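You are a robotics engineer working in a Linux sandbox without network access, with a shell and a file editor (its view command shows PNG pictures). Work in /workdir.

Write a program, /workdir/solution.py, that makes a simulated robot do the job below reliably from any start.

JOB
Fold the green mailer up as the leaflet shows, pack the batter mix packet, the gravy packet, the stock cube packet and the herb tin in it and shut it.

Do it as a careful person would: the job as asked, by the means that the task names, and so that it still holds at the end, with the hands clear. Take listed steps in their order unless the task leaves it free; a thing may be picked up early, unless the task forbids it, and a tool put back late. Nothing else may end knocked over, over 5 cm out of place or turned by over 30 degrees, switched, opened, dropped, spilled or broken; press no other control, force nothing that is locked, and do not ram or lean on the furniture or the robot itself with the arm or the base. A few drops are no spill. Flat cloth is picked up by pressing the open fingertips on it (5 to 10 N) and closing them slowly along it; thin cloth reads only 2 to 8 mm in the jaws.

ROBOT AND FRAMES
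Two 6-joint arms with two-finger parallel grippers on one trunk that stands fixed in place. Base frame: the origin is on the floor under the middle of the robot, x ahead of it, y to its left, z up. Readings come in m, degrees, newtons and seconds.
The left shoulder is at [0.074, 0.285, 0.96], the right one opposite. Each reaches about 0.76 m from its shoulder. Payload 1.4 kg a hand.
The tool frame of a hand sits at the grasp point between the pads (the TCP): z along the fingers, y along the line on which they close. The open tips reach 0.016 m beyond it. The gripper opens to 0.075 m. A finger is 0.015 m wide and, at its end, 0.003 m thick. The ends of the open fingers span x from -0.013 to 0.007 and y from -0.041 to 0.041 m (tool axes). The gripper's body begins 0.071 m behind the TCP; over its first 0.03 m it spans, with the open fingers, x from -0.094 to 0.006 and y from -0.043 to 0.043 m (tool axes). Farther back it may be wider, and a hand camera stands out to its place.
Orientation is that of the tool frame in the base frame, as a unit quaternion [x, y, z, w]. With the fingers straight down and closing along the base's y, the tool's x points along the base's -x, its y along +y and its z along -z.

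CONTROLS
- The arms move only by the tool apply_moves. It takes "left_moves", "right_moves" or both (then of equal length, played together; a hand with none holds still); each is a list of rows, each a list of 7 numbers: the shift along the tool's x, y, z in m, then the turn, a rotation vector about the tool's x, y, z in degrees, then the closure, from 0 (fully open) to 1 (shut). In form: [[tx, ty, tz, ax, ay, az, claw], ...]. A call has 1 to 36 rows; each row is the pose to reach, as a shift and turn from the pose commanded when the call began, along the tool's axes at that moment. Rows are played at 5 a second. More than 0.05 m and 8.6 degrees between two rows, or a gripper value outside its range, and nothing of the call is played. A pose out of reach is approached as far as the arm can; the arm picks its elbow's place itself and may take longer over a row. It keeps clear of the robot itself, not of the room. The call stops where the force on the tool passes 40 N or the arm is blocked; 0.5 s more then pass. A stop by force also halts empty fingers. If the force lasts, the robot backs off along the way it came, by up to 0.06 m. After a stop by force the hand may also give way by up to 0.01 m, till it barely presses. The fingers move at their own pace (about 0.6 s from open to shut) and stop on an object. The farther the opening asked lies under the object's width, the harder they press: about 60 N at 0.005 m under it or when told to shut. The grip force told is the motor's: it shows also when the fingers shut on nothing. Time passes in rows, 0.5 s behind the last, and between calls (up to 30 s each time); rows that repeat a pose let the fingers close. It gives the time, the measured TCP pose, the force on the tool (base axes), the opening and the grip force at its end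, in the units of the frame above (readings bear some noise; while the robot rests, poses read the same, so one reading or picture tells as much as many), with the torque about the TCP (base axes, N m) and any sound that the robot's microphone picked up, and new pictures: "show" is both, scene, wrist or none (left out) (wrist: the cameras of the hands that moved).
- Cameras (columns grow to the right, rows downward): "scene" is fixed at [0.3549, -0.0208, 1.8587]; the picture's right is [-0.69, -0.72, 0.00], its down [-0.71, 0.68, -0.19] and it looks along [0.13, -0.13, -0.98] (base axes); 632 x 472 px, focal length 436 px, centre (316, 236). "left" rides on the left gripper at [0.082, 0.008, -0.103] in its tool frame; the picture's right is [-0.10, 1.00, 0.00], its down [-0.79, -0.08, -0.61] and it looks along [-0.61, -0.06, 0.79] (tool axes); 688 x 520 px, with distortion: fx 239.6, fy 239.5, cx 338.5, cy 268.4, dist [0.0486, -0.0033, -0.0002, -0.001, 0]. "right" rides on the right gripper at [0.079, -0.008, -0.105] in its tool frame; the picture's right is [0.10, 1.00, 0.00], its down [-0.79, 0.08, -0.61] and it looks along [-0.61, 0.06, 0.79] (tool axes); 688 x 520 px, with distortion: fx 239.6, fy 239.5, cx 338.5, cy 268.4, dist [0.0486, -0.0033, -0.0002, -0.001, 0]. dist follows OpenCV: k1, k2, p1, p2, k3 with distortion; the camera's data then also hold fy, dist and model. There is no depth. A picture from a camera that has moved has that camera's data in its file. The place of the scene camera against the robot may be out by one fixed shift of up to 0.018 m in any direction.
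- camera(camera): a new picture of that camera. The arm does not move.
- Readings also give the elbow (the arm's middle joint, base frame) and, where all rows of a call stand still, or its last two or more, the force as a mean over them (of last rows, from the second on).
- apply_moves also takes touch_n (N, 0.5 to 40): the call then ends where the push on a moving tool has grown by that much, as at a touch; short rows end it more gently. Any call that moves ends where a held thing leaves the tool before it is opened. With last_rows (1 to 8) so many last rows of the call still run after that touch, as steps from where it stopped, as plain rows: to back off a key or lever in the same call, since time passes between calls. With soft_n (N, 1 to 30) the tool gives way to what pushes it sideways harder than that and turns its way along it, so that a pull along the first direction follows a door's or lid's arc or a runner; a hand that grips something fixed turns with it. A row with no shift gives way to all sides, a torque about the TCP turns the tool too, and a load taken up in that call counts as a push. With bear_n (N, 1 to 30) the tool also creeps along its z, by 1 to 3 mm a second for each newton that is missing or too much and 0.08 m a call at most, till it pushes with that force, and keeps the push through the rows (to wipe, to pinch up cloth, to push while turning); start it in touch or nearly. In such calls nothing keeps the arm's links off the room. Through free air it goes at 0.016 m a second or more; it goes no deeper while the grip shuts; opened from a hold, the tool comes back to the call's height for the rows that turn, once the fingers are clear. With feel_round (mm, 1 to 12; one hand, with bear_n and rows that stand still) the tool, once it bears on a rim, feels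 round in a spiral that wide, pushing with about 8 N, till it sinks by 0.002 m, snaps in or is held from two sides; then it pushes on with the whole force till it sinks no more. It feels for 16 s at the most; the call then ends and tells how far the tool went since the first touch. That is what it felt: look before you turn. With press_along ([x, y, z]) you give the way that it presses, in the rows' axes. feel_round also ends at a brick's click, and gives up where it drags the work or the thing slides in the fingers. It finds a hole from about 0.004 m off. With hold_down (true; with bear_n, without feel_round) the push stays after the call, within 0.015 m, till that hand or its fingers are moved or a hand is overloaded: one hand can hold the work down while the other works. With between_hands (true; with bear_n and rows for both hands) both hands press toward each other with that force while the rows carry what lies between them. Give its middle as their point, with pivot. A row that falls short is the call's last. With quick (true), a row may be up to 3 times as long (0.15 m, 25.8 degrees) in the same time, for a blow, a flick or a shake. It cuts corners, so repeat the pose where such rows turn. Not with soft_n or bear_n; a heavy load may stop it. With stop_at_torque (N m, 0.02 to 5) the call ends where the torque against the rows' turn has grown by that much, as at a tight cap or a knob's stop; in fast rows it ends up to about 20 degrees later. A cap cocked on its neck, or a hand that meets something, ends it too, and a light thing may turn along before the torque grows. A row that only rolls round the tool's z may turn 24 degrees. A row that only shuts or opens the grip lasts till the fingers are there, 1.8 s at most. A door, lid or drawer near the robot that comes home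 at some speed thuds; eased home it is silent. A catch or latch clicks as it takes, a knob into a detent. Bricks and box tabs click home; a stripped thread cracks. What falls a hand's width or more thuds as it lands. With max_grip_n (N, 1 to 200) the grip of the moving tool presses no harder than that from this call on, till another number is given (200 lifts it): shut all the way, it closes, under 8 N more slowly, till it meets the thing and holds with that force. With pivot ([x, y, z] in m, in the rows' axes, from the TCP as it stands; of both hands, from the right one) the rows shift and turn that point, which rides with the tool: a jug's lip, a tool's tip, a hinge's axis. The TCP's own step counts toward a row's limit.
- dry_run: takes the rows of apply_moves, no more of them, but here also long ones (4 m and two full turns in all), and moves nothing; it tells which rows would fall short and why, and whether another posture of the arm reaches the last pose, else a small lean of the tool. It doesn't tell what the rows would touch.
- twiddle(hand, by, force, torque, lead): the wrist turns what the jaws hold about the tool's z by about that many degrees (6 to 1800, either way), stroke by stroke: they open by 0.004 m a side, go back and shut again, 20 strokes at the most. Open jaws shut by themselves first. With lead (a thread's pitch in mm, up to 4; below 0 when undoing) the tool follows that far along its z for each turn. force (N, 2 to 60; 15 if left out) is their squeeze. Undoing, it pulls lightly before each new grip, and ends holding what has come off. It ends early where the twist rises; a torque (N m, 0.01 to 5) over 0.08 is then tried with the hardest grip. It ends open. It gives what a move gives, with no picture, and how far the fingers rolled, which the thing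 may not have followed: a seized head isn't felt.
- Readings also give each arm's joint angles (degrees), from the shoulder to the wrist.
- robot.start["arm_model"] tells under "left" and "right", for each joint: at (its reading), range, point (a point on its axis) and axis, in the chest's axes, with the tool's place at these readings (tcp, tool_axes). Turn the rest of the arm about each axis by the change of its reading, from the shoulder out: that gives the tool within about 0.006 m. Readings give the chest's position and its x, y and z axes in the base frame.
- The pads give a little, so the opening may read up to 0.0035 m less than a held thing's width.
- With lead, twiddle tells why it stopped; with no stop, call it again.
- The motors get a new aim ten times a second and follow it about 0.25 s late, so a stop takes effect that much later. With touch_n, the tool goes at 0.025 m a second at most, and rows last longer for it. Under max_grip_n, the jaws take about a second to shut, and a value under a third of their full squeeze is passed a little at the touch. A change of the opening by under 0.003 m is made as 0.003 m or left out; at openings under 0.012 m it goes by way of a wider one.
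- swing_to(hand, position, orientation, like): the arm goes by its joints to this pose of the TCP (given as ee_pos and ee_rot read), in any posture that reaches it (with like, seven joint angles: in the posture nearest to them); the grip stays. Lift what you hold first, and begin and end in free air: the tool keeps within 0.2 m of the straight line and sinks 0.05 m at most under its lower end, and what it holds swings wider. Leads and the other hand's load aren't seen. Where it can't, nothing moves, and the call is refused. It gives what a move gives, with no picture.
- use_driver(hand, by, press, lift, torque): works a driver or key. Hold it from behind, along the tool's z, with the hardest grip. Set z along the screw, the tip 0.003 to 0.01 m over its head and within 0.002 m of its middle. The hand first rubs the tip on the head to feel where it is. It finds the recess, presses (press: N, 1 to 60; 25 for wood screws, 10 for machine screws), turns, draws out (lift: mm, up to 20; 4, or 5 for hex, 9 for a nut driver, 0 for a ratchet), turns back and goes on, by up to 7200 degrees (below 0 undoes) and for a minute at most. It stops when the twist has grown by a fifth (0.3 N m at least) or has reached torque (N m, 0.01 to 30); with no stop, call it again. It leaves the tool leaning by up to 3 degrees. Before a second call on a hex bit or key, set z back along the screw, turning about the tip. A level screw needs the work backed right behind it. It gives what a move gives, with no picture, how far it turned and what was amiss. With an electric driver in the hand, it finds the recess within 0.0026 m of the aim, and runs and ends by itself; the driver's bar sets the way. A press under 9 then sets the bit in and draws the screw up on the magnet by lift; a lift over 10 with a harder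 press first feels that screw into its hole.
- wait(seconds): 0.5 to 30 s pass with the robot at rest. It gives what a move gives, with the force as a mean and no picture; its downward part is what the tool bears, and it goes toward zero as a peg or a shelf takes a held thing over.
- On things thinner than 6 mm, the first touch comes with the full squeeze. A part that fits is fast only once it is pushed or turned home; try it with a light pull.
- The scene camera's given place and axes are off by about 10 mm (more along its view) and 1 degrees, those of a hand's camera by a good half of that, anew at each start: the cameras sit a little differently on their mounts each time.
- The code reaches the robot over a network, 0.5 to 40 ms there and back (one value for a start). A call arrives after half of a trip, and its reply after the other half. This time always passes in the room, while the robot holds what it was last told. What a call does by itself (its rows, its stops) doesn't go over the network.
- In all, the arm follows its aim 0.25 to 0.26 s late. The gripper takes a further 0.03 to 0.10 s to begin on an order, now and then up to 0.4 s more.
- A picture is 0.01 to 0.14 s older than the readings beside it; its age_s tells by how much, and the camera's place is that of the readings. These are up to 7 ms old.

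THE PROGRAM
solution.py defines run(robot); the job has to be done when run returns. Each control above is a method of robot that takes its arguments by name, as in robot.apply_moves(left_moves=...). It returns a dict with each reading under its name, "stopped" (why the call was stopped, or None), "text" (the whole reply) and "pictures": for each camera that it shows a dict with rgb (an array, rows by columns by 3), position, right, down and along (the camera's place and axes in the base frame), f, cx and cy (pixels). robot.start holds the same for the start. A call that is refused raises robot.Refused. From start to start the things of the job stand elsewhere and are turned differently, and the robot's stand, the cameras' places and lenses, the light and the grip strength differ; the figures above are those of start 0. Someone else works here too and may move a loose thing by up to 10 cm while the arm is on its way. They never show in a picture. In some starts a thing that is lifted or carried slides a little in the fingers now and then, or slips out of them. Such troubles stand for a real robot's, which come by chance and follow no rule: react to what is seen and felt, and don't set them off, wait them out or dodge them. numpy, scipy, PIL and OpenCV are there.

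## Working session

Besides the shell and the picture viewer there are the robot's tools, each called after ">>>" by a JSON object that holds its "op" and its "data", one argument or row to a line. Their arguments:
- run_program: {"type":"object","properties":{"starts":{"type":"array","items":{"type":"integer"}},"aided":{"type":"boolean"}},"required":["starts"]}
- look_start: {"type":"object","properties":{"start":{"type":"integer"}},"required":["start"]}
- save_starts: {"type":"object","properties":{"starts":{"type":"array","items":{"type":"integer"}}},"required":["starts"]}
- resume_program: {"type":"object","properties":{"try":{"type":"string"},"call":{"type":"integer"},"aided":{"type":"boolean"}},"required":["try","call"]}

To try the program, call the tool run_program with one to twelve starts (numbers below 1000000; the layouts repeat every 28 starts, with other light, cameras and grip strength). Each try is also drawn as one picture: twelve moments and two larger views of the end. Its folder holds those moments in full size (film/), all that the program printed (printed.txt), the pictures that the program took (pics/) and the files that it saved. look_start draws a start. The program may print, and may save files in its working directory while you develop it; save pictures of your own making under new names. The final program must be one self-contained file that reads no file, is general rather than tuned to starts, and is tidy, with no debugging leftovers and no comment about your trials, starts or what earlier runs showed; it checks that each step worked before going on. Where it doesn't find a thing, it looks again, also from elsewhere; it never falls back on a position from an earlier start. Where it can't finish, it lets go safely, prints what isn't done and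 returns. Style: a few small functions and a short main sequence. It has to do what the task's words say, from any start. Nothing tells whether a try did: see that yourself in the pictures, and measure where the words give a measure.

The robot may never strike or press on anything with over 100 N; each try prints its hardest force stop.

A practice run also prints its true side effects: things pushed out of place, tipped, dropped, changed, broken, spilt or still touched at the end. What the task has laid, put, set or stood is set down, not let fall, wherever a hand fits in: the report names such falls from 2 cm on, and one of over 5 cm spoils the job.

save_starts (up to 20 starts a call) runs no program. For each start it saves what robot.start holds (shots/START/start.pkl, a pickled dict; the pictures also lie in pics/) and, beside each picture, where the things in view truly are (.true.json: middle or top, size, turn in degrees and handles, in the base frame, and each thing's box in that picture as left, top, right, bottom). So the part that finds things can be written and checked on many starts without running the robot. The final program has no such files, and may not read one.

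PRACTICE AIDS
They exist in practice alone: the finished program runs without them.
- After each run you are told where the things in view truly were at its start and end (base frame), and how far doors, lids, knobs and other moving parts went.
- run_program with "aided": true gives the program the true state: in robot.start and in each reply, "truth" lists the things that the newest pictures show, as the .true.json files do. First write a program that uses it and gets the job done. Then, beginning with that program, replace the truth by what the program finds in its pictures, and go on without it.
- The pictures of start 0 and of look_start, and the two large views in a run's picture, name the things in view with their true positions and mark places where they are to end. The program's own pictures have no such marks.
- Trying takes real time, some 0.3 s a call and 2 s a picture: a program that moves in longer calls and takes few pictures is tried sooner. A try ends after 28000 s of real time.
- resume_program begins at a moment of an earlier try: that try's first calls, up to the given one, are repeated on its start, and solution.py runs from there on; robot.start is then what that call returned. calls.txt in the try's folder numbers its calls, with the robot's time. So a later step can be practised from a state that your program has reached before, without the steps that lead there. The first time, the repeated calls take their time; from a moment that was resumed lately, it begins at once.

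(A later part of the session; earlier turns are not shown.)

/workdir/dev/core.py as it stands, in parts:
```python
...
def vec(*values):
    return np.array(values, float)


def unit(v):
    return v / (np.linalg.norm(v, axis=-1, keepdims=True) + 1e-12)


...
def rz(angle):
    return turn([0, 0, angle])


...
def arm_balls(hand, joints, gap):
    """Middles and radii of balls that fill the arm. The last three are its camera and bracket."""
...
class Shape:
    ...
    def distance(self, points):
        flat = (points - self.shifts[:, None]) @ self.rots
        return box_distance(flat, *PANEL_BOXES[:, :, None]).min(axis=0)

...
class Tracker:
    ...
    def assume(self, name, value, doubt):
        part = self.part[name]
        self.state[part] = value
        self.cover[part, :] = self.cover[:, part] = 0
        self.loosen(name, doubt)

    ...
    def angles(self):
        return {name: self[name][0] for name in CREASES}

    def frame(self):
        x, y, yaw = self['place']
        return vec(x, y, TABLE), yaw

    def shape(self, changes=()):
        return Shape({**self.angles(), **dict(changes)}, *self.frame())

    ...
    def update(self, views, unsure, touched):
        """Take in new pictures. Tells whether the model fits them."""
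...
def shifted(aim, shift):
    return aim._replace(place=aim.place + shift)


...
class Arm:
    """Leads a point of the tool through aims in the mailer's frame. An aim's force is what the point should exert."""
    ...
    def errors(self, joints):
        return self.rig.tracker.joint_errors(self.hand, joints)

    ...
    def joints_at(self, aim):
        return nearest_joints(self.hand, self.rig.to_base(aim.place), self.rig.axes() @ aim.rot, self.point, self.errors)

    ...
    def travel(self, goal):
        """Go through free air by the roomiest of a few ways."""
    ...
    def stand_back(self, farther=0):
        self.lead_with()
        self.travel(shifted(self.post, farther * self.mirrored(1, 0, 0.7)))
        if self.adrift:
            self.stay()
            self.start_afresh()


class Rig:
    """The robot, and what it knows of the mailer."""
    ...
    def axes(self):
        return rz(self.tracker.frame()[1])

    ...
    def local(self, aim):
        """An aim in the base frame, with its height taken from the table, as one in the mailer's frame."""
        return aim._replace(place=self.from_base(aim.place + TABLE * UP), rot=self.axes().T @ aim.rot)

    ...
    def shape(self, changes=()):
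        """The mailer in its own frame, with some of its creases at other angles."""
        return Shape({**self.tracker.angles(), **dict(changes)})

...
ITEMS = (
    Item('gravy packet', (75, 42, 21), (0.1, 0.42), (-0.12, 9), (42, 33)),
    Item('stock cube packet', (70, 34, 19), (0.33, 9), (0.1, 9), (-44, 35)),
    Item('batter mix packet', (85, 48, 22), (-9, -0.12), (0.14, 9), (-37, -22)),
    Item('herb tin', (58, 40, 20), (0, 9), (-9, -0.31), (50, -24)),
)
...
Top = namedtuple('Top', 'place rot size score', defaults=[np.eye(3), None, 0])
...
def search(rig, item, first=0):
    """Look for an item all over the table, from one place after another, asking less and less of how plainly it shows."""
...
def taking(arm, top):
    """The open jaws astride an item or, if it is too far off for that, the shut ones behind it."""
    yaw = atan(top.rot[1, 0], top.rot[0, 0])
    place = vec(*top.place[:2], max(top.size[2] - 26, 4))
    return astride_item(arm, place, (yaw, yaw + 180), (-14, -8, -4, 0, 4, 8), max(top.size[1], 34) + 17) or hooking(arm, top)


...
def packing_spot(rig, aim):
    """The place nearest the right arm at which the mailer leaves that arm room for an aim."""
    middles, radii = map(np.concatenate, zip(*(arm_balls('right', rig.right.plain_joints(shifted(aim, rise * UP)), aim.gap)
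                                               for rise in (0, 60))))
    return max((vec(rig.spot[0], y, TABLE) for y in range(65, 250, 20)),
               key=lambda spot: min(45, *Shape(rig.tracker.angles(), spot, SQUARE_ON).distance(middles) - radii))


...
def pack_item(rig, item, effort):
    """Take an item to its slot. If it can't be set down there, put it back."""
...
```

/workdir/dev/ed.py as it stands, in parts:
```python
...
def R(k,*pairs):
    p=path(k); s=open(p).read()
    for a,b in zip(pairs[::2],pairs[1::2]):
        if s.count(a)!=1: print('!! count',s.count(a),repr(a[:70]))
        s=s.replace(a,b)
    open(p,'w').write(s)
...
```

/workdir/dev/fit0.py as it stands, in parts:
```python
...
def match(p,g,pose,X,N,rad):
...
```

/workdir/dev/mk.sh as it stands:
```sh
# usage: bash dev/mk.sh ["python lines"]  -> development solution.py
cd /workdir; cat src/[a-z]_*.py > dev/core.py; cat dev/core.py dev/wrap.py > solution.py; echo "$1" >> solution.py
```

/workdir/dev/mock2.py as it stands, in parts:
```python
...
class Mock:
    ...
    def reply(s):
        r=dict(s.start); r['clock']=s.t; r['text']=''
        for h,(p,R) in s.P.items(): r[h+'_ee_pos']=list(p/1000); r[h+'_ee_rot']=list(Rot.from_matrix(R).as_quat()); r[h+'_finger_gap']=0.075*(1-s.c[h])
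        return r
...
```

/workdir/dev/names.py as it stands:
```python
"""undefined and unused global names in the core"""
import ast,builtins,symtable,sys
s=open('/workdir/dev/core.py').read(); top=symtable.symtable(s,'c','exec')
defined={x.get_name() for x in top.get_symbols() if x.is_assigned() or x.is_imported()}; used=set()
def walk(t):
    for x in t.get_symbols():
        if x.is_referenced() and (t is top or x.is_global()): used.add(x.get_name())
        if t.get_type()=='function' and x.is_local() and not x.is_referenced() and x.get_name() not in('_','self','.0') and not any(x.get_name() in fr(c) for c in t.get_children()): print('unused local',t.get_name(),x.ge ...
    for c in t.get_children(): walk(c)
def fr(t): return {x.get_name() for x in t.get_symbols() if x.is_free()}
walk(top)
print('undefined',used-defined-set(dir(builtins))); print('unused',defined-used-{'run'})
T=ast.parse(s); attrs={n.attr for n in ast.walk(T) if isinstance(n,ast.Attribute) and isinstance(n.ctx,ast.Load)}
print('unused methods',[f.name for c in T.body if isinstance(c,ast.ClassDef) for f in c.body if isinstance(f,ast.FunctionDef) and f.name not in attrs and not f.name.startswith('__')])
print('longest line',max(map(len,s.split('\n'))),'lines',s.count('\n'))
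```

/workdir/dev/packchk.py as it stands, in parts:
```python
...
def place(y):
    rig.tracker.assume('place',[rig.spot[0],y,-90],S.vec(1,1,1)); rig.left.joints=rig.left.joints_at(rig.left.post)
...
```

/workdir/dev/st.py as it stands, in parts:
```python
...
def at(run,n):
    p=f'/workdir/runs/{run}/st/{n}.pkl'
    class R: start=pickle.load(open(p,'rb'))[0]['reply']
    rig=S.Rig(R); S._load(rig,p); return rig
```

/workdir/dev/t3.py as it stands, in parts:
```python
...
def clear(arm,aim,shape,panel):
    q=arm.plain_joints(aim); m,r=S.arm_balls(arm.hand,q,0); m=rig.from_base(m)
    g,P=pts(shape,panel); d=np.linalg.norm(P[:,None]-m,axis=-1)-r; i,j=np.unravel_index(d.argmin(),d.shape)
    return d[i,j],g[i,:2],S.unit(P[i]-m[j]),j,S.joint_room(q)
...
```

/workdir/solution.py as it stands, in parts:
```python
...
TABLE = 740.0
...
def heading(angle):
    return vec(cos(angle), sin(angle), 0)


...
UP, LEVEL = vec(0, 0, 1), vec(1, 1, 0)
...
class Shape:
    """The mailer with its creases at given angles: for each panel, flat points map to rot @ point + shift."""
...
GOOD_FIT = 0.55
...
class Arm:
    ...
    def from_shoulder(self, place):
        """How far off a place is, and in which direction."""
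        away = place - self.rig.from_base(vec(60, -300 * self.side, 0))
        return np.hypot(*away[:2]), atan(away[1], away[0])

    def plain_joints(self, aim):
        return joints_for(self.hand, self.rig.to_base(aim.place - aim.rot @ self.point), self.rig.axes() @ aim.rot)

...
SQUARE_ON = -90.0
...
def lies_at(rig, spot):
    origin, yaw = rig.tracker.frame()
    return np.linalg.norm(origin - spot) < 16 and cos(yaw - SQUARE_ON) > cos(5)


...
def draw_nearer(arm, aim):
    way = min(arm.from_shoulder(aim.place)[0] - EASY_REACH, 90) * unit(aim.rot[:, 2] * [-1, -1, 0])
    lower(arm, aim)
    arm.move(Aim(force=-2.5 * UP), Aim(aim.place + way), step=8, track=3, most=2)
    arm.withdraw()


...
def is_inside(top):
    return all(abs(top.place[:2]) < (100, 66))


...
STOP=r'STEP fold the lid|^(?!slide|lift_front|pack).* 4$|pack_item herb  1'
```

```bash
cd /workdir && cat src/a_base.py | sed -n 60,183p; cat dev/mock.py | head -60; cat dev/packchk.py | head -60
```

```text
def turn(rotation_vector):
    return cv2.Rodrigues(np.radians(np.array(rotation_vector, float)))[0]


def turn_between(a, b):
    """The rotation vector, in a's axes, that takes orientation a to b."""
    return np.degrees(cv2.Rodrigues(a.T @ b)[0].ravel())


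def rx(angle):
    return turn([angle, 0, 0])


def rz(angle):
    return turn([0, 0, angle])


def blend(a, b, share):
    return a @ turn(share * turn_between(a, b))


def box_distance(points, low, high):
    return np.linalg.norm(points - np.clip(points, low, high), axis=-1)


UP, LEVEL = vec(0, 0, 1), vec(1, 1, 0)
FINGERS_DOWN = np.diag([-1.0, 1, -1])


def lean(roll, toward=0, tilt=0):
    """Fingers down, their sloping side facing `roll`, their tips swung `toward` a heading."""
    return turn(np.cross(heading(toward), UP) * tilt) @ rz(roll) @ FINGERS_DOWN


# ---------------------------------------------------------------- the arms' build

JOINT_LOW = vec(-148, -88, 2, -88, 2, -118)
JOINT_HIGH = vec(173, 118, 175, 88, 178, 118)
JOINT_ZERO = vec(0, 0, 90, 90, 90, 0)
JOINT_POINTS = vec((60, 0, 919.1), (80, 0, 960), (80, 0, 1224), (325, 0, 1284), (325, 0, 1210), (325, 0, 1174.7))
JOINT_STIFFNESS = vec(80, 80, 80, 10, 10, 10) * 1000 * np.pi / 180    # N mm a degree
FINGERTIP = vec(-3, 0, 16)
FULL_GAP = 75.0
TRUNK = vec((-70, -430, 830), (170, 430, 890))

Posture = namedtuple('Posture', 'tcp rot points axes')


def posture(hand, joints):
    """The tool's pose and the joints' axes in the base frame."""
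    s = -SIDE[hand]
    shoulder = vec(0, 300 * s, 0)
    rest_axes = vec((0, 0, -s), (0, 1, 0), (0, 1, 0), (0, 1, 0), (s, 0, 0), (0, 0, s))
    rot, shift, points, axes = np.eye(3), shoulder, [], []
    for point, axis, angle in zip(JOINT_POINTS, rest_axes, joints - JOINT_ZERO):
        points.append(rot @ point + shift)
        axes.append(rot @ axis)
        rot = rot @ turn(axis * angle)
        shift = points[-1] - rot @ point
    return Posture(rot @ vec(281, 0, 1043.7) + shift, rot @ FINGERS_DOWN, np.array(points), np.array(axes))


def joints_for(hand, tcp, rot):
    """The joint angles of a tool pose, with a stretched elbow if it is out of reach."""
    s = -SIDE[hand]
    wrist = tcp + rot @ vec(-44, 0, -166.3) - vec(60, 300 * s, 960)
    azimuth = atan(wrist[1], wrist[0])
    m = rz(-azimuth) @ rot @ FINGERS_DOWN
    pitch, swing, roll = atan(m[0, 2], m[2, 2]), atan(-m[1, 2], np.hypot(m[1, 0], m[1, 1])), atan(m[1, 0], m[1, 1])
    out, up = np.hypot(*wrist[:2]) - 20 + 74 * sin(pitch), wrist[2] + 74 * cos(pitch)
    upper, fore = 264, np.hypot(245, 60)
    elbow = np.degrees(np.arccos(np.clip((out ** 2 + up ** 2 - upper ** 2 - fore ** 2) / (2 * upper * fore), -1, 1)))
    lift = atan(out, up) - atan(fore * sin(elbow), upper + fore * cos(elbow))
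    bend = elbow + atan(60, 245)
    return vec(-s * azimuth, lift, bend, pitch - lift - bend + 180, 90 + s * swing, s * roll)


def joint_room(joints):
    """How far the nearest joint is from its limit; a stretched elbow counts as one."""
    return min((joints - JOINT_LOW).min(), (JOINT_HIGH - joints).min(), joints[2] - 25)


def nearest_joints(hand, place, rot, point, errors):
    """Joint readings that bring a point of the tool to a place, giving up some lean if need be."""
    true = joints_for(hand, place - rot @ point, rot)
    error = errors(true - errors(true))
    if joint_room(true - error) >= 3:
        return true - error

    def miss(joints):
        pose = posture(hand, joints + error)
        return np.r_[pose.tcp + pose.rot @ point - place, 0.3 * turn_between(pose.rot, rot)]

    low, high = JOINT_LOW + vec(3, 3, 26, 3, 3, 3), JOINT_HIGH - 3
    return least_squares(miss, np.clip(true - error, low + 1, high - 1), bounds=(low, high), max_nfev=30).x


def weight_torques(hand, joints):
    """What the arm's own weight loads each joint with, in N m."""
    pose = posture(hand, joints)
    p = pose.points
    links = ((1.2, (p[1] + p[2]) / 2), (1.0, (p[2] + p[3]) / 2), (0.45, p[4]), (0.4, p[5]),
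             (0.6, pose.tcp + pose.rot @ vec(-40, 0, -110)))
    levers = np.cross(pose.axes, UP)
    torques = np.zeros(6)
    for carried_by, (mass, middle) in enumerate(links, 2):
        torques[:carried_by] += mass * 9.81e-3 * np.sum((middle - p) * levers, axis=1)[:carried_by]
    return torques


def arm_balls(hand, joints, gap):
    """Middles and radii of balls that fill the arm. The last three are its camera and bracket."""
    pose = posture(hand, joints)
    p = pose.points
    limbs = [*np.linspace(p[1], p[2], 6), *np.linspace(p[2], p[3], 6)[1:], p[4] + 30 * -SIDE[hand] * pose.axes[4]]
    tool = [(-44, 0, z, 38) for z in (-165, -135)]
    tool += [(x, y, -90, 26) for x in (-72, -44, -16) for y in (-28, 28)]
    for s in (-1, 1):
        tool += [(x, s * (gap / 2 + y), z, r) for x, y, z, r in
                 ((-3, 1, 11, 6), (-6, 1, 0, 9), (-11, 1, -14, 13), (-10, 4, -34, 16), (-28, 4, -36, 16),
                  (-12, 8, -58, 18), (-44, 8, -60, 18))]
    tool = np.array(tool + [(25, 0, -112, 16), (52, 0, -118, 16), (86, 0, -112, 28)])
    middles = np.r_[limbs, pose.tcp + tool[:, :3] @ pose.rot.T]
    return middles, np.r_[np.full(len(limbs), 46), tool[:, 3]]
"""offline kinematic check of solution.py: python3 dev/mock.py START"""
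import sys,os,pickle,json,runpy,numpy as np
sys.path.insert(0,'/workdir/dev')
from kin import *
class Mock:
    class Refused(Exception): pass
    def __init__(s,st):
        s.start=pickle.load(open(f'/workdir/shots/{st}/start.pkl','rb'))
        s.truth=json.load(open(f'/workdir/shots/{st}/pics/000_scene.true.json'))['things']; s.start['truth']=s.truth
        if len(sys.argv)>2:
            s.start.update(pickle.load(open(sys.argv[2],'rb'))); s.truth=s.start['truth']
        s.q={h:q6(s.start,h) for h in('left','right')}; s.P={h:fk(h,s.q[h]) for h in s.q}; s.c={h:0 for h in s.q}; s.t=0; s.n=0
    def reply(s):
        r=dict(s.start); r['clock']=s.t
        for h in s.q:
            p,R=fk(h,s.q[h]); r[h+'_ee_pos']=list(p); r[h+'_ee_rot']=list(Rot.from_matrix(R).as_quat()); r[h+'_joint angles']=list(np.insert(s.q[h],2,0)); r[h+'_finger_gap']=0.075*(1-s.c[h])
        return r
    def apply_moves(s,**kw):
        s.n+=1
        for h in s.q:
            rows=kw.get(h+'_moves')
            if rows is None: continue
            assert 1<=len(rows)<=36
            p0,R0=s.P[h]; worst=0
            for row in rows:
                p,R=p0+R0@np.array(row[:3]),R0@rv(row[3:6])
                if np.linalg.norm(p-s.P[h][0])>0.05*(3 if kw.get('quick') else 1) or Rot.from_matrix(R.T@s.P[h][1]).magnitude()>np.radians(8.6*(3 if kw.get('quick') else 1)): print('ROW TOO LONG',s.n,h)
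                assert 0<=row[6]<=1
                s.q[h],e=ik(h,p,R,s.q[h]); s.P[h]=(p,R); s.c[h]=row[6]
                if e>worst: worst=e; wq=s.q[h]
            if worst>0.001: print('short',s.n,h,round(worst,4),wq.round())
        s.t+=0.5+0.2*len(rows or kw.get('left_moves')); return s.reply()
    def swing_to(s,hand,position,orientation,like=None):
        s.n+=1; s.P[hand]=(np.array(position),Rot.from_quat(orientation).as_matrix()); s.q[hand],e=ik(hand,*s.P[hand],None if like is None else np.delete(like,2))
        if e>0.001: print('swing short',s.n,hand,round(e,4),s.q[hand].round())
        return s.reply()
    def wait(s,seconds): s.n+=1; return s.reply()
    def camera(s,camera): s.n+=1; return {'pictures':{camera:s.start['pictures'][camera]},'truth':s.truth}
os.makedirs('/tmp/mock',exist_ok=True); os.chdir('/tmp/mock')
if os.path.exists('log.txt'): os.remove('log.txt')
m=Mock(int(sys.argv[1])); runpy.run_path('/workdir/solution.py')['run'](m); print('mock done',m.n,'calls',round(m.t),'s')
from st import *
import json,glob
def things(s):
    out={}
    for f in glob.glob(f'/workdir/shots/{s}/**/*.true.json',recursive=True):
        d=json.load(open(f)); d=d if isinstance(d,list) else d.get('things',d)
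        out.update({t['name']:t for t in d})
    return out
rig=at('123_start66',468); arm=rig.right
def place(y):
    rig.tracker.assume('place',[rig.spot[0],y,-90],S.vec(1,1,1)); rig.left.joints=rig.left.joints_at(rig.left.post)
worst=[99]
def move(*aims,**k):
    sh=rig.tracker.shape()
    for a in aims:
        arm.joints=arm.joints_at(a); arm.gap=a.gap
        m,r=S.arm_balls('right',arm.joints+arm.errors(arm.joints),a.gap); worst[0]=min(worst[0],(sh.distance(m)-r).min())
arm.move=move
def go(g): worst[0]=99; arm.travel(g); return round(worst[0])
for s in map(int,sys.argv[1:]) if sys.argv[1:] else range(28):
    T=things(s); out=[]; rig.spot=S.vec(367 if s in(3,10,12,18,25) else 385,180,740); y=180
    for it in S.ITEMS:
        if it.name not in T: continue
        t=T[it.name]; top=lambda:rig.local(S.Top(S.vec(t['centre'][0]*1000,t['centre'][1]*1000,it.size[2]+3),S.rz(t['yaw']),it.size))
        place(y); y=S.packing_spot(rig,S.taking(arm,top()))[1]; place(y)
        aim=S.taking(arm,top()); y2=S.packing_spot(rig,aim)[1]
        move(rig.local(S.Aim(S.vec(*S.LOOKOUTS[0][0]),S.lean(*S.LOOKOUTS[0][1]),75)))
        a=go(S.shifted(aim,25*S.UP-40*aim.rot[:,2])); b=None
        if aim.gap:
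            move(S.shifted(aim,55*S.UP)); far=arm.from_shoulder(S.vec(*it.slot,4))[0]>S.SLOT_REACH
            b=go(arm.post if far else S.Aim(S.vec(min(arm.aim().place[0],190),-10,110),S.lean(180,180,12),40))
        if y>65 or a<25 or (b or 99)<25 or y2!=y: out.append(f"{it.name[:4]} y{y:.0f}{'/%d'%y2 if y2!=y else ''} {a} {b}{' far' if aim.gap and far else ''}")
    print(s,' | '.join(out))
```

```bash
cd /workdir && cat src/b_model.py
```

```text
# ---------------------------------------------------------------- the mailer's build

CARD = 3.0
Panel = namedtuple('Panel', 'parent hinge outward outline')


def make_panels():
    """The flat blank, with each panel after the one that it hangs on."""
    def whole(half):
        return half + [(-x, y) for x, y in half[::-1]]

    ear = [(105, 69), (162, 69), (166, 73), (166, 113.5), (141, 126), (105, 128.5)]
    wing = [(96.5, 133), (112, 139), (125, 149), (140, 167), (152.3, 188), (152.3, 234), (96.5, 254)]
    panels = {
        'floor': Panel(None, (0, 0), 0, whole([(108, -66.5), (108, 66.5)])),
        'front': Panel('floor', (0, -66.5), -90,
                       whole([(0, -120.5), (7.4, -123.6), (10.5, -131), (105, -131), (105, -66.5)])),
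        'back': Panel('floor', (0, 66.5), 90, whole([(105, 66.5), (105, 131)])),
        'lid': Panel('back', (0, 131), 90, whole([(96.5, 131), (96.5, 260.7)])),
        'tuck': Panel('lid', (0, 260.7), 90, whole([(92, 260.7), (92, 299), (89, 309), (82, 316), (72, 319)])),
    }
    for hand, s in SIDE.items():
        for name, parent, hinge, outline in (
                ('front ear', 'front', 105, [(x, -y) for x, y in ear[::-1]]),
                ('back ear', 'back', 105, ear),
                ('wing', 'lid', 96.5, wing),
                ('outer', 'floor', 108, [(108, -67.3), (173.3, -67.3), (173.3, 67.3), (108, 67.3)]),
                ('top', hand + ' outer', 173.3, [(173.3, -63), (180, -63), (180, 63), (173.3, 63)]),
                ('inner', hand + ' top', 180, [(180, -63), (243, -60), (243, 60), (180, 63)])):
            panels[f'{hand} {name}'] = Panel(parent, (s * hinge, 0), 90 - 90 * s,
                                             [(s * x, y) for x, y in outline[::s]])
    return panels


PANELS = make_panels()
CREASES = list(PANELS)[1:]
PANEL_BOXES = np.array([[(*bound(panel.outline, axis=0), 0) for panel in PANELS.values()] for bound in (np.min, np.max)])
MAP_ORIGIN, MAP_SCALE = vec(260, 140), 2


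def side_folded(hand, outer, top, inner):
    return {hand + ' outer': outer, hand + ' top': top, hand + ' inner': inner}


def hangs_on(name, crease):
    return name is not None and (name == crease or hangs_on(PANELS[name].parent, crease))


def make_panel_map():
    """The flat blank as a picture of panel numbers, with -1 where there is no card."""
    picture = np.full((470 * MAP_SCALE, 520 * MAP_SCALE), -1, np.int16)
    for number, panel in enumerate(PANELS.values()):
        cv2.fillPoly(picture, [np.int32(np.round((panel.outline + MAP_ORIGIN) * MAP_SCALE))], number)
    return picture


PANEL_MAP = make_panel_map()
MOVED_BY = np.array([[hangs_on(name, crease) for crease in CREASES] for name in PANELS])


def panel_at(flat):
    """The numbers of the panels at points of the flat blank."""
    cell = np.clip((flat[..., :2] + MAP_ORIGIN) * MAP_SCALE + 0.5, 0, vec(*PANEL_MAP.shape[::-1]) - 1).astype(int)
    return PANEL_MAP[cell[..., 1], cell[..., 0]]


Rim = namedtuple('Rim', 'panel flat outward cut')


def make_rim(spacing=6):
    """Points along the panels' outlines; `cut` marks those on an open cut edge."""
    rows = []
    for number, panel in enumerate(PANELS.values()):
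        corners = np.c_[panel.outline, np.zeros(len(panel.outline))]
        for a, b in zip(corners, np.roll(corners, -1, axis=0)):
            count = int(np.linalg.norm(b - a) / spacing)
            rows += [(number, a + (b - a) * (k + 0.5) / count, np.cross(unit(b - a), UP)) for k in range(count)]
    panel, flat, outward = map(np.array, zip(*rows))
    tab = (abs(flat[:, 0]) > 242) & (abs(abs(flat[:, 1]) - 35) < 14)
    return Rim(*(part[~tab] for part in (panel, flat, outward, panel_at(flat + outward) < 0)))


RIM = make_rim()


class Shape:
    """The mailer with its creases at given angles: for each panel, flat points map to rot @ point + shift."""

    def __init__(self, angles, origin=vec(0, 0, 0), yaw=0.0):
        placed = {'floor': (rz(yaw), origin + UP * CARD / 2)}
        self.hinges = []
        for name in CREASES:
            panel = PANELS[name]
            rot, shift = placed[panel.parent]
            hinge, axis = vec(*panel.hinge, 0), heading(panel.outward - 90)
            folded = rot @ turn(axis * angles.get(name, 0))
            placed[name] = (folded, shift + (rot - folded) @ hinge)
            self.hinges.append((rot @ hinge + shift, rot @ axis))
        self.placed = placed
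        self.rots, self.shifts = map(np.array, zip(*placed.values()))

    def point(self, name, x, y, inward=0.0):
        """A point of the flat blank, `inward` off the middle of the card toward its inner face."""
        rot, shift = self.placed[name]
        return rot @ vec(x, y, inward) + shift

    def inward(self, name):
        return self.placed[name][0][:, 2]

    def outlines(self):
        return [np.array([self.point(name, *corner) for corner in panel.outline]) for name, panel in PANELS.items()]

    def distance(self, points):
        flat = (points - self.shifts[:, None]) @ self.rots
        return box_distance(flat, *PANEL_BOXES[:, :, None]).min(axis=0)

    def first_hit(self, eye, targets):
        """Where the rays from the eye meet card, as a share of the way to their targets."""
        start = np.einsum('pij,pi->pj', self.rots, eye - self.shifts)[:, None]
        rays = (targets - eye) @ self.rots
        share = -start[..., 2] / (rays[..., 2] + 1e-9)
        on_card = panel_at(start + share[..., None] * rays) == np.arange(len(PANELS))[:, None]
        return np.where(on_card & (share > 0), share, np.inf).min(axis=0)
```

```bash
cd /workdir && cat dev/st.py; cat > dev/t4.py <<'E'
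from st import *
rig=at('139_start152',835); arm=rig.right
print({k:round(v) for k,v in rig.tracker.angles().items()}, rig.tracker.frame())
top=S.Top(S.vec(114,242,23),S.rz(9),S.ITEMS[3].size)
aim=S.taking(arm,top); print(aim.place,aim.gap,aim.rot[:,2].round(2), 'spot',S.packing_spot(rig,aim))
sh=rig.tracker.shape()
def move(*aims,**k):
    for a in aims:
        q=arm.joints_at(a); m,r=S.arm_balls('right',q+arm.errors(q),a.gap); d=sh.distance(m)-r
        print(a.place.round(),a.rot[:,2].round(2),round(d.min()),d.argmin(),q.round())
arm.move=move
move(aim); print()
arm.travel(S.shifted(aim,25*S.UP-40*aim.rot[:,2]))
rig=at('139_start152',786); arm=rig.right
top=S.Top(S.vec(209,247,23),S.rz(9),S.ITEMS[3].size)
aim=S.taking(arm,top); print(aim.place,aim.gap,aim.rot[:,2].round(2), 'spot',S.packing_spot(rig,aim))
E
cd dev && python3 t4.py
```

```text
"""load a checkpoint offline: from st import *; rig=at('101_start9',427)"""
import sys,os,pickle,importlib.util,numpy as np
sp=importlib.util.spec_from_file_location('sol','/workdir/solution.py'); S=importlib.util.module_from_spec(sp); sp.loader.exec_module(S)
np.set_printoptions(precision=1,suppress=True,linewidth=150)
def at(run,n):
    p=f'/workdir/runs/{run}/st/{n}.pkl'
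    class R: start=pickle.load(open(p,'rb'))[0]['reply']
    rig=S.Rig(R); S._load(rig,p); return rig
{'front': 89, 'back': 90, 'lid': -1, 'tuck': 0, 'left front ear': 90, 'left back ear': 90, 'left wing': -4, 'left outer': 90, 'left top': 81, 'left inner': 98, 'right front ear': 90, 'right back ear': 90, 'right wing': 0, 'right outer': 90, 'right top': 81, 'right inner': 98} (array([369. ,  68.3, 740. ]), np.float64(-89.24294134518053))
[109.  272.6  18. ] 0 [-0.1  0.8 -0.6] spot [367. 205. 740.]
[109. 273.  18.] [-0.1  0.8 -0.6] -44 10 [ 32.  65.  79. -17. 108. -70.]

[199.  28. 204.] [-0.1  0.3 -0.9] 65 20 [ 32.  14.  96.  53.  94. -31.]
[199.  28. 210.] [-0.1  0.3 -0.9] 68 20 [ 32.  13.  95.  54.  94. -32.]
[188.  54. 210.] [-0.1  0.4 -0.9] 49 27 [ 32.  16.  91.  51.  95. -35.]
[176.  86. 210.] [-0.1  0.4 -0.9] 18 27 [ 32.  21.  87.  48.  96. -38.]
[163. 118. 210.] [-0.1  0.5 -0.9] 30 15 [ 32.  25.  82.  46.  98. -42.]
[150. 150. 210.] [-0.1  0.5 -0.8] 24 17 [ 32.  30.  76.  43.  99. -45.]
[137. 182. 210.] [-0.1  0.6 -0.8] 26 17 [ 32.  36.  70.  41. 100. -49.]
[125. 214. 210.] [-0.1  0.6 -0.8] 42 17 [ 32.  41.  62.  40. 101. -53.]
[114. 240. 210.] [-0.1  0.7 -0.8] 59 19 [ 32.  47.  54.  39. 102. -56.]
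[114. 240. 203.] [-0.1  0.7 -0.7] 56 17 [ 32.  46.  58.  36. 103. -56.]
[114. 240. 169.] [-0.1  0.7 -0.7] 28 12 [ 32.  44.  71.  21. 104. -60.]
[114. 240. 135.] [-0.1  0.7 -0.7] -3 12 [ 33.  45.  81.   7. 106. -63.]
[114. 240. 100.] [-0.1  0.8 -0.6] -10 12 [ 33.  48.  88.  -5. 107. -66.]
[114. 240.  66.] [-0.1  0.8 -0.6] -17 12 [ 34.  52.  92. -17. 109. -69.]
[203.9 277.6  18. ] 0 [-0.1  0.8 -0.6] spot [367. 205. 740.]
```

```bash
cd /workdir && cat > dev/t4.py <<'E'
from st import *
rig=at('139_start152',786); arm=rig.right
for dy in (-30,-20,-12,-6,-3,-1,-.5,0,1):
  for yaw in (9,19):
    top=S.Top(S.vec(209,247+dy,23),S.rz(yaw),S.ITEMS[3].size)
    aim=S.taking(arm,top); print(dy,yaw,aim.place,aim.gap,aim.rot[:,2].round(2), 'spot',S.packing_spot(rig,aim))
E
cd dev && python3 t4.py
```

```text
-30 9 [209. 217.   4.] 57 [-0.2  0.2 -0.9] spot [367. 125. 740.]
-30 19 [209. 217.   4.] 57 [-0.3  0.2 -0.9] spot [367. 105. 740.]
-20 9 [209. 227.   4.] 57 [-0.3  0.2 -0.9] spot [367. 105. 740.]
-20 19 [209. 227.   4.] 57 [-0.4  0.1 -0.9] spot [367.  65. 740.]
-12 9 [209. 235.   4.] 57 [-0.4  0.1 -0.9] spot [367.  65. 740.]
-12 19 [198.9 264.3  18. ] 0 [-0.3  0.8 -0.6] spot [367. 205. 740.]
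-6 9 [209. 241.   4.] 57 [-0.5  0.1 -0.9] spot [367.  65. 740.]
-6 19 [198.9 270.3  18. ] 0 [-0.3  0.8 -0.6] spot [367. 205. 740.]
-3 9 [209. 244.   4.] 57 [-0.6  0.1 -0.8] spot [367.  65. 740.]
-3 19 [198.9 273.3  18. ] 0 [-0.3  0.8 -0.6] spot [367. 205. 740.]
-1 9 [209. 246.   4.] 57 [-0.6  0.1 -0.8] spot [367.  65. 740.]
-1 19 [198.9 275.3  18. ] 0 [-0.3  0.8 -0.6] spot [367. 205. 740.]
-0.5 9 [209.  246.5   4. ] 57 [-0.6  0.1 -0.8] spot [367.  65. 740.]
-0.5 19 [198.9 275.8  18. ] 0 [-0.3  0.8 -0.6] spot [367. 205. 740.]
0 9 [203.9 277.6  18. ] 0 [-0.1  0.8 -0.6] spot [367. 205. 740.]
0 19 [198.9 276.3  18. ] 0 [-0.3  0.8 -0.6] spot [367. 205. 740.]
1 9 [203.9 278.6  18. ] 0 [-0.1  0.8 -0.6] spot [367. 205. 740.]
1 19 [198.9 277.3  18. ] 0 [-0.3  0.8 -0.6] spot [367. 185. 740.]
```

```bash
cd /workdir && grep -n "def update" -A48 src/c_track.py; python3 - <<'E'
import glob,re,collections
H=collections.defaultdict(list)
for f in glob.glob('runs/1[23]*/log.txt'):
    r=int(f.split('/')[1][:3])
    if r<123: continue
    txt=open(f).read()
    good=' END ' in txt
    for l in txt.split('\n'):
        m=re.match(r'#(\d+) LOOK (\w+) ((?:[-\d.]+ )+)',l)
        if m and good:
            sc=[float(x) for x in m.group(3).split()]
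            H['full' if 's' in m.group(2) else 'one'].append((sc[-1],sc[0],f.split('/')[1],m.group(1),m.group(2)))
for k,v in H.items():
    v.sort(); print(k,len(v)); 
    for x in v[:14]: print('  ',x)
E
```

```text
314:    def update(self, views, unsure, touched):
315-        """Take in new pictures. Tells whether the model fits them."""
316-        self.loosen('place', vec(12, 12, 5) if touched else vec(0.5, 0.5, 0.2))
317-        for crease in set(CREASES) - self.locked:
318-            self.loosen(crease, 8 if crease in unsure else 3 if touched and abs(self[crease][0]) > 5 else 0.5)
319-        for view in views:
320-            self.take_in(view)
321-        before = self.state.copy(), self.cover.copy()
322-        fits = [(self.settle(views, unsure), self.state, self.cover)]
323-        if fits[0][0] < GOOD_FIT:
324-            self.state, self.cover = (part.copy() for part in before)
325-            if views[0].camera != 'scene':
326-                return False
327-            self.locate(views, 170, 60)
328-            fits.append((self.settle(views, unsure), self.state, self.cover))
329-        share, self.state, self.cover = max((GOOD_FIT / 2, *before), *fits, key=lambda fit: fit[0])
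330-        return share > GOOD_FIT / 2
full 1819
   (0.52, 0.52, '137_start132', '775', 'sr')
   (0.54, 0.54, '137_start138', '732', 'sr')
   (0.55, 0.55, '137_start133', '625', 'slr')
   (0.57, 0.57, '137_start132', '649', 'slr')
   (0.57, 0.57, '137_start143', '819', 'sr')
   (0.58, 0.58, '137_start137', '421', 'slr')
   (0.59, 0.59, '123_start72', '383', 'slr')
   (0.6, 0.6, '128_start66', '610', 'slr')
   (0.6, 0.6, '131_start87', '398', 'slr')
   (0.61, 0.61, '137_start136', '380', 'sr')
   (0.62, 0.62, '131_start91', '407', 'sr')
   (0.62, 0.62, '131_start92', '617', 'slr')
   (0.62, 0.62, '132_start98', '464', 'sl')
   (0.62, 0.62, '137_start132', '394', 'sr')
one 2709
   (0.26, 0.26, '131_start82', '632', 'r')
   (0.28, 0.28, '127_start68', '698', 'r')
   (0.31, 0.31, '128_start61', '645', 'r')
   (0.34, 0.34, '131_start95', '607', 'r')
   (0.34, 0.34, '132_start103', '662', 'r')
   (0.34, 0.34, '132_start98', '671', 'r')
   (0.35, 0.35, '131_start95', '648', 'r')
   (0.35, 0.35, '132_start73', '645', 'r')
   (0.36, 0.36, '137_start139', '601', 'r')
   (0.37, 0.37, '132_start73', '605', 'r')
   (0.38, 0.38, '127_start70', '697', 'r')
   (0.39, 0.39, '128_start66', '613', 'r')
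   (0.39, 0.39, '131_start93', '593', 'r')
   (0.39, 0.39, '131_start93', '638', 'r')
```

```bash
cd /workdir && grep -n "GOOD_FIT" src/*.py; python3 - <<'E'
import glob,re,collections
v=[]
for f in glob.glob('runs/*/log.txt'):
    r=int(f.split('/')[1][:3])
    if r<100: continue
    txt=open(f).read()
    for l in txt.split('\n'):
        m=re.match(r'#(\d+) LOOK (s\w*) ((?:[-\d.]+ )+)',l)
        if m:
            sc=[float(x) for x in m.group(3).split()]
            if max(sc)<0.53 or len(sc)>1:
                e=re.search(r'err\(([^)]*)\)',l)
                v.append((max(sc),sc,f.split('/')[1],m.group(1),m.group(2),e and e.group(1)))
v.sort()
for x in v: print(x)
E
```

```text
src/c_track.py:126:GOOD_FIT = 0.55
src/c_track.py:323:        if fits[0][0] < GOOD_FIT:
src/c_track.py:329:        share, self.state, self.cover = max((GOOD_FIT / 2, *before), *fits, key=lambda fit: fit[0])
src/c_track.py:330:        return share > GOOD_FIT / 2
(0.15, [0.07, 0.15], '139_start152', '884', 'slr', '110 -7 26')
(0.2, [0.2, 0.17], '132_start104', '627', 'slr', '-17 -4 -1')
(0.21, [0.21, 0.18], '132_start104', '516', 'slr', '-17 -4 -1')
(0.21, [0.21, 0.19], '127_start77', '5', 'slr', '129 3 -128')
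(0.21, [0.21, 0.19], '132_start104', '405', 'slr', '-17 -5 -1')
(0.22, [0.22, 0.2], '109_start9', '679', 'slr', '30 -104 -4')
(0.22, [0.22, 0.2], '132_start104', '294', 'slr', '-16 -4 -1')
(0.26, [0.21, 0.26], '139_start152', '841', 'slr', '19 -57 26')
(0.28, [0.27, 0.28], '139_start152', '894', 'slr', '30 -71 1')
(0.31, [0.11, 0.31], '139_start152', '899', 'slr', '34 -66 1')
(0.33, [0.05, 0.33], '139_start152', '889', 'slr', '32 -70 0')
(0.33, [0.21, 0.33], '139_start152', '846', 'slr', '64 -29 -1')
(0.33, [0.32, 0.33], '139_start152', '878', 'slr', '50 -48 4')
(0.36, [0.17, 0.36], '139_start152', '873', 'slr', '57 -44 0')
(0.38, [0.38, 0.38], '125_start101', '165', 'slr', '16 -6 -1')
(0.41, [0.41, 0.41], '132_start104', '533', 'sl', '-7 -6 -1')
(0.41, [0.41, 0.41], '139_start152', '852', 'slr', '60 -29 0')
(0.42, [0.41, 0.42], '132_start104', '311', 'sl', '-5 -7 -1')
(0.42, [0.41, 0.42], '132_start104', '348', 'sl', '-4 -9 -1')
(0.42, [0.42, 0.41], '132_start104', '644', 'sl', '-7 -6 0')
(0.42, [0.42, 0.42], '132_start104', '422', 'sl', '-6 -7 0')
(0.42, [0.42, 0.42], '132_start104', '570', 'sl', '-6 -7 -1')
(0.43, [0.43, 0.43], '132_start104', '459', 'sl', '-6 -7 -1')
(0.47, [0.47, 0.47], '125_start74', '128', 'slr', '-10 9 2')
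(0.48, [0.48, 0.48], '132_start104', '338', 'slr', '-4 -8 -1')
(0.48, [0.48, 0.48], '132_start104', '449', 'slr', '-6 -7 0')
(0.48, [0.48, 0.48], '132_start104', '560', 'slr', '-7 -7 -1')
(0.5, [0.5, 0.5], '132_start104', '333', 'slr', '-4 -8 -1')
(0.5, [0.5, 0.5], '132_start104', '444', 'slr', '-6 -6 0')
(0.51, [0.51, 0.51], '132_start104', '555', 'slr', '-6 -6 -1')
(0.51, [0.51, 0.51], '132_start104', '666', 'slr', '-7 -6 0')
(0.52, [0.52, 0.52], '137_start132', '775', 'sr', '-6 -8 -2')
(0.54, [0.54, 0.54], '137_start138', '732', 'sr', '1 5 1')
(0.82, [0.05, 0.82], '123_start66', '612', 'slr', '9 -2 -1')
(0.83, [0.15, 0.83], '123_start66', '506', 'slr', '7 -3 -1')
(0.88, [0.11, 0.88], '115_start13', '159', 'slr', '1 5 1')
(0.89, [0.07, 0.89], '124_start88', '56', 'slr', '-2 5 2')
(0.92, [0.17, 0.92], '114_start13', '45', 'slr', '1 5 0')
(0.93, [0.08, 0.93], '124_start88', '90', 'slr', '-2 4 1')
(0.93, [0.17, 0.93], '115_start13', '45', 'slr', '1 6 1')
(0.93, [0.21, 0.93], '119_start13', '45', 'slr', '1 5 0')
(0.94, [0.16, 0.94], '115_start7', '45', 'slr', '9 2 1')
(0.95, [0.15, 0.95], '119_start7', '45', 'slr', '9 2 0')
(0.95, [0.19, 0.95], '114_start35', '45', 'slr', '9 4 0')
(0.95, [0.2, 0.95], '123_start101', '40', 'slr', '7 -4 -1')
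(0.96, [0.16, 0.96], '110_start7', '44', 'slr', '9 3 1')
(0.96, [0.16, 0.96], '122_start63', '45', 'slr', '10 3 0')
```

```bash
cd /workdir && cat dev/ed.py; cat > dev/e1.py <<'E'
from ed import *
R('f','''def close_in(rig, item, top):
    """Go over an item till the hand's camera shows it right below, unless the mailer's walls hide it from there.

    Gives its top and the aim that takes it.
    """
    for slack in (10, 13, 18, 24, 24):
        aim = taking(rig.right, top)
''','''def room_left(arm, shape, aims):
    """How near to the mailer the arm comes at some aims and above them."""
    balls = [arm_balls(arm.hand, arm.plain_joints(shifted(aim, rise * UP)), aim.gap) for aim in aims for rise in (0, 60)]
    return min(min(shape.distance(middles) - radii) for middles, radii in balls)


def packing_spot(rig, top):
    """The place nearest the right arm at which the mailer leaves it room to take an item, were that even a bit farther off."""
    arm, angles = rig.right, rig.tracker.angles()
    aims = [taking(arm, shifted(top, farther * heading(arm.from_shoulder(top.place)[1]))) for farther in (0, 15)]
    return max((vec(rig.spot[0], y, TABLE) for y in range(65, 250, 20)),
               key=lambda spot: min(45, room_left(arm, Shape(angles, spot, SQUARE_ON), aims)))


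def is_in_the_way(rig, top, aim):
    return room_left(rig.right, rig.tracker.shape(), [aim]) < 18 and not lies_at(rig, packing_spot(rig, top))


def close_in(rig, item, top):
    """Go over an item till the hand's camera shows it right below, unless the mailer's walls hide it from there.

    Gives its top and the aim that takes it, or no aim if the mailer has to be moved first.
    """
    for slack in (10, 13, 18, 24, 24):
        aim = taking(rig.right, top)
        if not is_inside(top) and is_in_the_way(rig, top, aim):
            return top, None
''','''def packing_spot(rig, aim):
    """The place nearest the right arm at which the mailer leaves that arm room for an aim."""
    middles, radii = map(np.concatenate, zip(*(arm_balls('right', rig.right.plain_joints(shifted(aim, rise * UP)), aim.gap)
                                               for rise in (0, 60))))
    return max((vec(rig.spot[0], y, TABLE) for y in range(65, 250, 20)),
               key=lambda spot: min(45, *Shape(rig.tracker.angles(), spot, SQUARE_ON).distance(middles) - radii))


''','','''    for _ in range(4):
        top = search(rig, item, effort)
        spot = packing_spot(rig, taking(rig.right, top))
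''','''    top = search(rig, item, effort)
    for _ in range(5):
        spot = packing_spot(rig, top)
''','''        if aim.gap:
            return top, aim
        draw_nearer(rig.right, aim)
''','''        if aim and aim.gap:
            return top, aim
        if aim:
            draw_nearer(rig.right, aim)
            top = search(rig, item, effort)
''')
R('c','GOOD_FIT = 0.55','GOOD_FIT, FAIR_FIT = 0.55, 0.42','max((GOOD_FIT / 2, *before)','max((FAIR_FIT, *before)','share > GOOD_FIT / 2','share > FAIR_FIT')
E
cd dev && python3 e1.py && cd .. && bash dev/mk.sh "STOP=r'^(?!slide|lift_front|pack).* 4\$'" && python3 dev/names.py | tail -4; grep -c "def packing_spot" solution.py
```

```text
"""tiny edit helper: from ed import *; R('e_fold','old','new')"""
import glob
def path(k): return glob.glob(f'/workdir/src/{k}*.py')[0] if '/' not in k else k
def R(k,*pairs):
    p=path(k); s=open(p).read()
    for a,b in zip(pairs[::2],pairs[1::2]):
        if s.count(a)!=1: print('!! count',s.count(a),repr(a[:70]))
        s=s.replace(a,b)
    open(p,'w').write(s)
def D(k,start,end,new):
    "replace from start up to (not including) end"
    p=path(k); s=open(p).read(); a=s.index(start); b=s.index(end,a+1) if end else len(s); open(p,'w').write(s[:a]+new+s[b:])
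undefined set()
unused {'name', 'bound'}
unused methods []
longest line 132 lines 1976
1
```

```bash
cd /workdir && nproc && sed -n 1,58p src/a_base.py | grep -n "def \|^[A-Z]" ; grep -n "def read_joints" -A4 src/*.py; cat > dev/packmc.py <<'E'
"""offline: python3 packmc.py FROM TO  - clearance of the right arm from the mailer while packing"""
import sys,os,pickle,importlib.util,json,glob,numpy as np
os.environ['OMP_NUM_THREADS']='1'
sp=importlib.util.spec_from_file_location('sol','/workdir/dev/core.py'); S=importlib.util.module_from_spec(sp); sp.loader.exec_module(S)
vec=S.vec
def things(s):
    out={}
    for f in glob.glob(f'/workdir/shots/{s}/**/*.true.json',recursive=True):
        d=json.load(open(f)); d=d if isinstance(d,list) else d.get('things',d)
        out.update({t['name']:t for t in d})
    return out
def load():
    own,arms,T,*_=pickle.load(open('/workdir/runs/123_start66/st/468.pkl','rb'))
    class R: start=own['reply']
    rig=S.Rig(R); rig.__dict__.update(own); rig.tracker.__dict__.update(T); rig.set_in={}
    return rig
W={}; G={}
def tag():
    fr=sys._getframe(2); n=[]
    while fr:
        if fr.f_code.co_name in('close_in','search','draw_nearer','pick_up','carry_in','set_down','look_inside','stand_back'): n.append(fr.f_code.co_name)
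        fr=fr.f_back
    return n[0] if n else '?'
_order=S.Arm.order
def order(a,aim):
    r=_order(a,aim)
    if a.hand=='right':
        m,rad=S.arm_balls('right',a.joints+a.errors(a.joints),G.get('open') or a.gap); t=tag()
        if t!='set_down':
            d=(a.rig.tracker.shape().distance(m)-rad).min(); k=(G['it'].name[:4],t); W[k]=min(W.get(k,99),d)
    a.rig.reply[a.hand+'_joint angles']=list(np.insert(a.joints,2,0)); return r
S.Arm.order=order
S.Rig.play=lambda *a,**k:None
S.Rig.view=lambda s,c:c
S.Rig.glance=lambda s,c:c
S.Arm.opening=lambda a:G.get('open') or a.gap
def grip(a,gap,*r,**k):
    a.gap=gap; G['open']=G['it'].size[1] if gap==0 else None
S.Arm.grip=grip
def bring_to(rig,spot):
    if not S.lies_at(rig,spot):
        rig.right.stand_back(); G['log'].append(f'y{spot[1]:.0f}')
        rig.tracker.assume('place',[*(spot[:2]+rng.normal(0,3,2)),-90],vec(1,1,1)); rig.left.joints=rig.left.joints_at(rig.left.post); rig.right.stand_back()
S.bring_to=bring_to
def find(rig,view,item,near,reach):
    p,yaw=P[item.name]; far=reach[0]>200
    return rig.local(S.Top(vec(*p+rng.normal(0,5 if far else 2,2),item.size[2]+3),S.rz(yaw+rng.normal(0,5 if far else 1)),item.size,.95))
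S.find=find
_draw=S.draw_nearer
def draw(arm,aim):
    way=min(arm.from_shoulder(aim.place)[0]-S.EASY_REACH,90)*S.unit(aim.rot[:,2]*[-1,-1,0]); _draw(arm,aim)
    P[G['it'].name][0]+=0.9*(arm.rig.axes()@way)[:2]; G['log'].append('draw')
S.draw_nearer=draw
for seed in range(int(sys.argv[1]),int(sys.argv[2])):
    rng=np.random.default_rng(seed); s=seed%28; T=things(s); rig=load(); W.clear(); G.update(log=[],open=None)
    shift=rng.normal(0,12,2)*(seed>=28)
    P={i.name:[vec(*T[i.name]['centre'][:2])*1000+shift,T[i.name]['yaw']] for i in S.ITEMS if i.name in T}
    rig.spot=vec(367 if s in(3,10,12,18,25) else 385,180,740); rig.tracker.assume('place',[*rig.spot[:2],-90],vec(1,1,1))
    for a in rig.arms.values(): a.joints=a.joints_at(a.post)
    for it in S.ITEMS:
        if it.name not in P: continue
        G['it']=it; G['log'].append(it.name[:1].upper())
        try: S.pack_item(rig,it,0)
        except S.Stopped as e: G['log'].append(f'STOP({e})')
        rig.right.stand_back()
    bad={k:round(v) for k,v in W.items() if v<12}
    print(seed,' '.join(G['log']),bad or '',flush=True)
E
cd dev; time python3 packmc.py 12 13
```

```text
2
3:A model of the mailer's panels is fitted to the pictures. The fit tells where the mailer
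7:Lengths are in mm, angles in degrees and forces in N. In the mailer's frame the origin
21:TABLE = 740.0
22:SIDE = {'left': -1, 'right': 1}
23:OTHER = {'left': 'right', 'right': 'left'}
36:def vec(*values):
40:def unit(v):
44:def cos(angle):
48:def sin(angle):
52:def atan(y, x):
56:def heading(angle):
src/c_track.py:28:def read_joints(reply, hand):
src/c_track.py-29-    return joints_for(hand, *read_pose(reply, hand))
src/c_track.py-30-
src/c_track.py-31-
src/c_track.py-32-class View:Traceback (most recent call last):
  File "/workdir/dev/packmc.py", line 55, in <module>
    rng=np.random.default_rng(seed); s=seed%28; T=things(s); rig=load(); W.clear(); G.update(log=[],open=None)
                                                                 ~~~~^^
  File "/workdir/dev/packmc.py", line 15, in load
    rig=S.Rig(R); rig.__dict__.update(own); rig.tracker.__dict__.update(T); rig.set_in={}
  File "/workdir/dev/core.py", line 851, in __init__
    self.arms = {hand: Arm(self, hand) for hand in SIDE}
                       ~~~^^^^^^^^^^^^
  File "/workdir/dev/core.py", line 682, in __init__
    self.point, self.gap, self.adrift = FINGERTIP, min(self.opening(), FULL_GAP), False
                                                       ~~~~~~~~~~~~^^
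  File "/workdir/dev/packmc.py", line 36, in <lambda>
    S.Arm.opening=lambda a:G.get('open') or a.gap
                                            ^^^^^
AttributeError: 'Arm' object has no attribute 'gap'

real	0m0.435s
user	0m0.432s
sys	0m0.071s
```

```bash
cd /workdir/dev && sed -i "s/S.Arm.opening=lambda a:G.get('open') or a.gap/S.Arm.opening=lambda a:G.get('open') or getattr(a,'gap',0)\n_rd=S.Arm.reading; S.Arm.reading=lambda a:a.joints if hasattr(a,'joints') else _rd(a)/; s/a.rig.reply\[a.hand+'_joint angles'\]=list(np.insert(a.joints,2,0)); return r/return r/" packmc.py && time python3 packmc.py 12 13
```

```text
12 G S y110 B y205 y110 H y205 draw y165 
real	0m5.437s
user	0m5.500s
sys	0m0.036s
```

```bash
cd /workdir/dev && export OMP_NUM_THREADS=1 && (python3 packmc.py 0 84 > /tmp/mc1.txt 2>&1 & python3 packmc.py 84 168 > /tmp/mc2.txt 2>&1; wait); cat /tmp/mc1.txt /tmp/mc2.txt | wc -l; cat /tmp/mc1.txt /tmp/mc2.txt | grep -E "\{|STOP|Error" | cut -c1-220 | head -40; head -28 /tmp/mc1.txt | cut -c1-100
```

```text
168
17 G y65 S y85 B y65 H y105 {('batt', 'carry_in'): 1}
38 G y85 S y145 draw y105 B y125 H y165 draw draw y125 {('grav', 'close_in'): 4}
0 G y65 S B H 
1 G y65 S B H 
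2 G y65 S B H y85 
3 G y145 S y65 B y205 y110 H y65 
4 G y65 S B H 
5 G y65 S B y85 H 
6 G y65 S B H 
7 G y65 S y165 y110 B y85 draw y65 H y105 
8 G y65 S B H 
9 G y65 S B H 
10 G y145 S y165 draw y125 B y145 H draw y65 
11 G y65 S B H 
12 G S y110 B y205 y110 H y205 draw y165 
13 G y65 S draw B H draw 
14 G y65 S B y125 H y65 
15 G y65 S B H 
16 G y65 S B H 
17 G y65 S y85 B y65 H y105 {('batt', 'carry_in'): 1}
18 G S y145 y110 B y65 H y125 
19 G y65 S B H 
20 G y65 S B y105 H y65 
21 G y65 S B H 
22 G y65 S B H 
23 G y65 S B H 
24 G y65 S B y105 H y65 
25 G y105 S y65 B y85 H y65 
26 G y65 S B H 
27 G y65 S B H 
```

```bash
cd /workdir/dev && export OMP_NUM_THREADS=1 && python3 - <<'E'
s=open('packmc.py').read()
s=s.replace("W[k]=min(W.get(k,99),d)","W[k]=min(W.get(k,99),d)\n            if os.environ.get('V') and d<14: print('   ',k,aim.place.round(),aim.rot[:,2].round(2),round(d),(a.rig.tracker.shape().distance(m)-rad).argmin(),len(m),a.joints.round())")
s=s.replace("    rig.spot=vec(367","    if seed>=1000:\n        for v in P.values(): v[0]+=S.heading(rng.uniform(0,360))[:2]*rng.uniform(30,100); v[1]+=rng.uniform(-40,40)\n    rig.spot=vec(367")
open('packmc.py','w').write(s)
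E
V=1 python3 packmc.py 17 18; V=1 python3 packmc.py 38 39; (python3 packmc.py 1008 1064 > /tmp/mc1.txt 2>&1 & python3 packmc.py 1064 1120 > /tmp/mc2.txt 2>&1; wait); cat /tmp/mc1.txt /tmp/mc2.txt | wc -l; cat /tmp/mc1.txt /tmp/mc2.txt | grep -E "\{|STOP|Error" | cut -c1-220 | head -40
```

```text
    ('batt', 'carry_in') [265. 164.  76.] [ 0.14  0.14 -0.98] 12 36 37 [ 10.  54.  58.  61. 100.  73.]
    ('batt', 'carry_in') [265. 152.  80.] [ 0.12  0.14 -0.98] 1 36 37 [10. 52. 62. 60. 99. 66.]
    ('batt', 'carry_in') [265. 141.  84.] [ 0.11  0.14 -0.98] 5 36 37 [10. 50. 65. 59. 98. 60.]
17 G y65 S y85 B y65 H y105 {('batt', 'carry_in'): 1}
    ('grav', 'close_in') [240. 183.  89.] [ 0.12  0.17 -0.98] 4 36 37 [ 16.  59.  46.  67. 100.  59.]
    ('grav', 'close_in') [224. 183.  84.] [ 0.13  0.17 -0.98] 7 36 37 [ 18.  61.  44.  68. 101.  66.]
    ('grav', 'close_in') [207. 183.  78.] [ 0.14  0.16 -0.98] 13 36 37 [ 19.  63.  42.  69. 101.  73.]
    ('grav', 'carry_in') [241. 187.  82.] [ 0.12  0.16 -0.98] 12 36 37 [ 15.  61.  44.  68. 100.  64.]
38 G y85 S y145 draw y105 B y125 H y165 draw draw y125 {('grav', 'close_in'): 4}
112
1011 G S y85 B y65 H {('batt', 'close_in'): 8}
1018 G y65 S B y125 H draw y65 {('herb', 'close_in'): -3}
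1020 G y85 S y165 y110 B H y165 {('stoc', 'close_in'): -20}
1046 G y125 S y245 y110 B y85 H y65 {('stoc', 'close_in'): 8, ('stoc', 'pick_up'): 10, ('herb', 'carry_in'): 5}
1065 G y65 S B y105 H y65 {('stoc', 'close_in'): 3}
1074 G y145 S y165 draw y110 B y145 H y185 {('stoc', 'close_in'): -24}
1104 G y145 S y185 y110 B y245 y110 H y65 {('herb', 'close_in'): 11}
```

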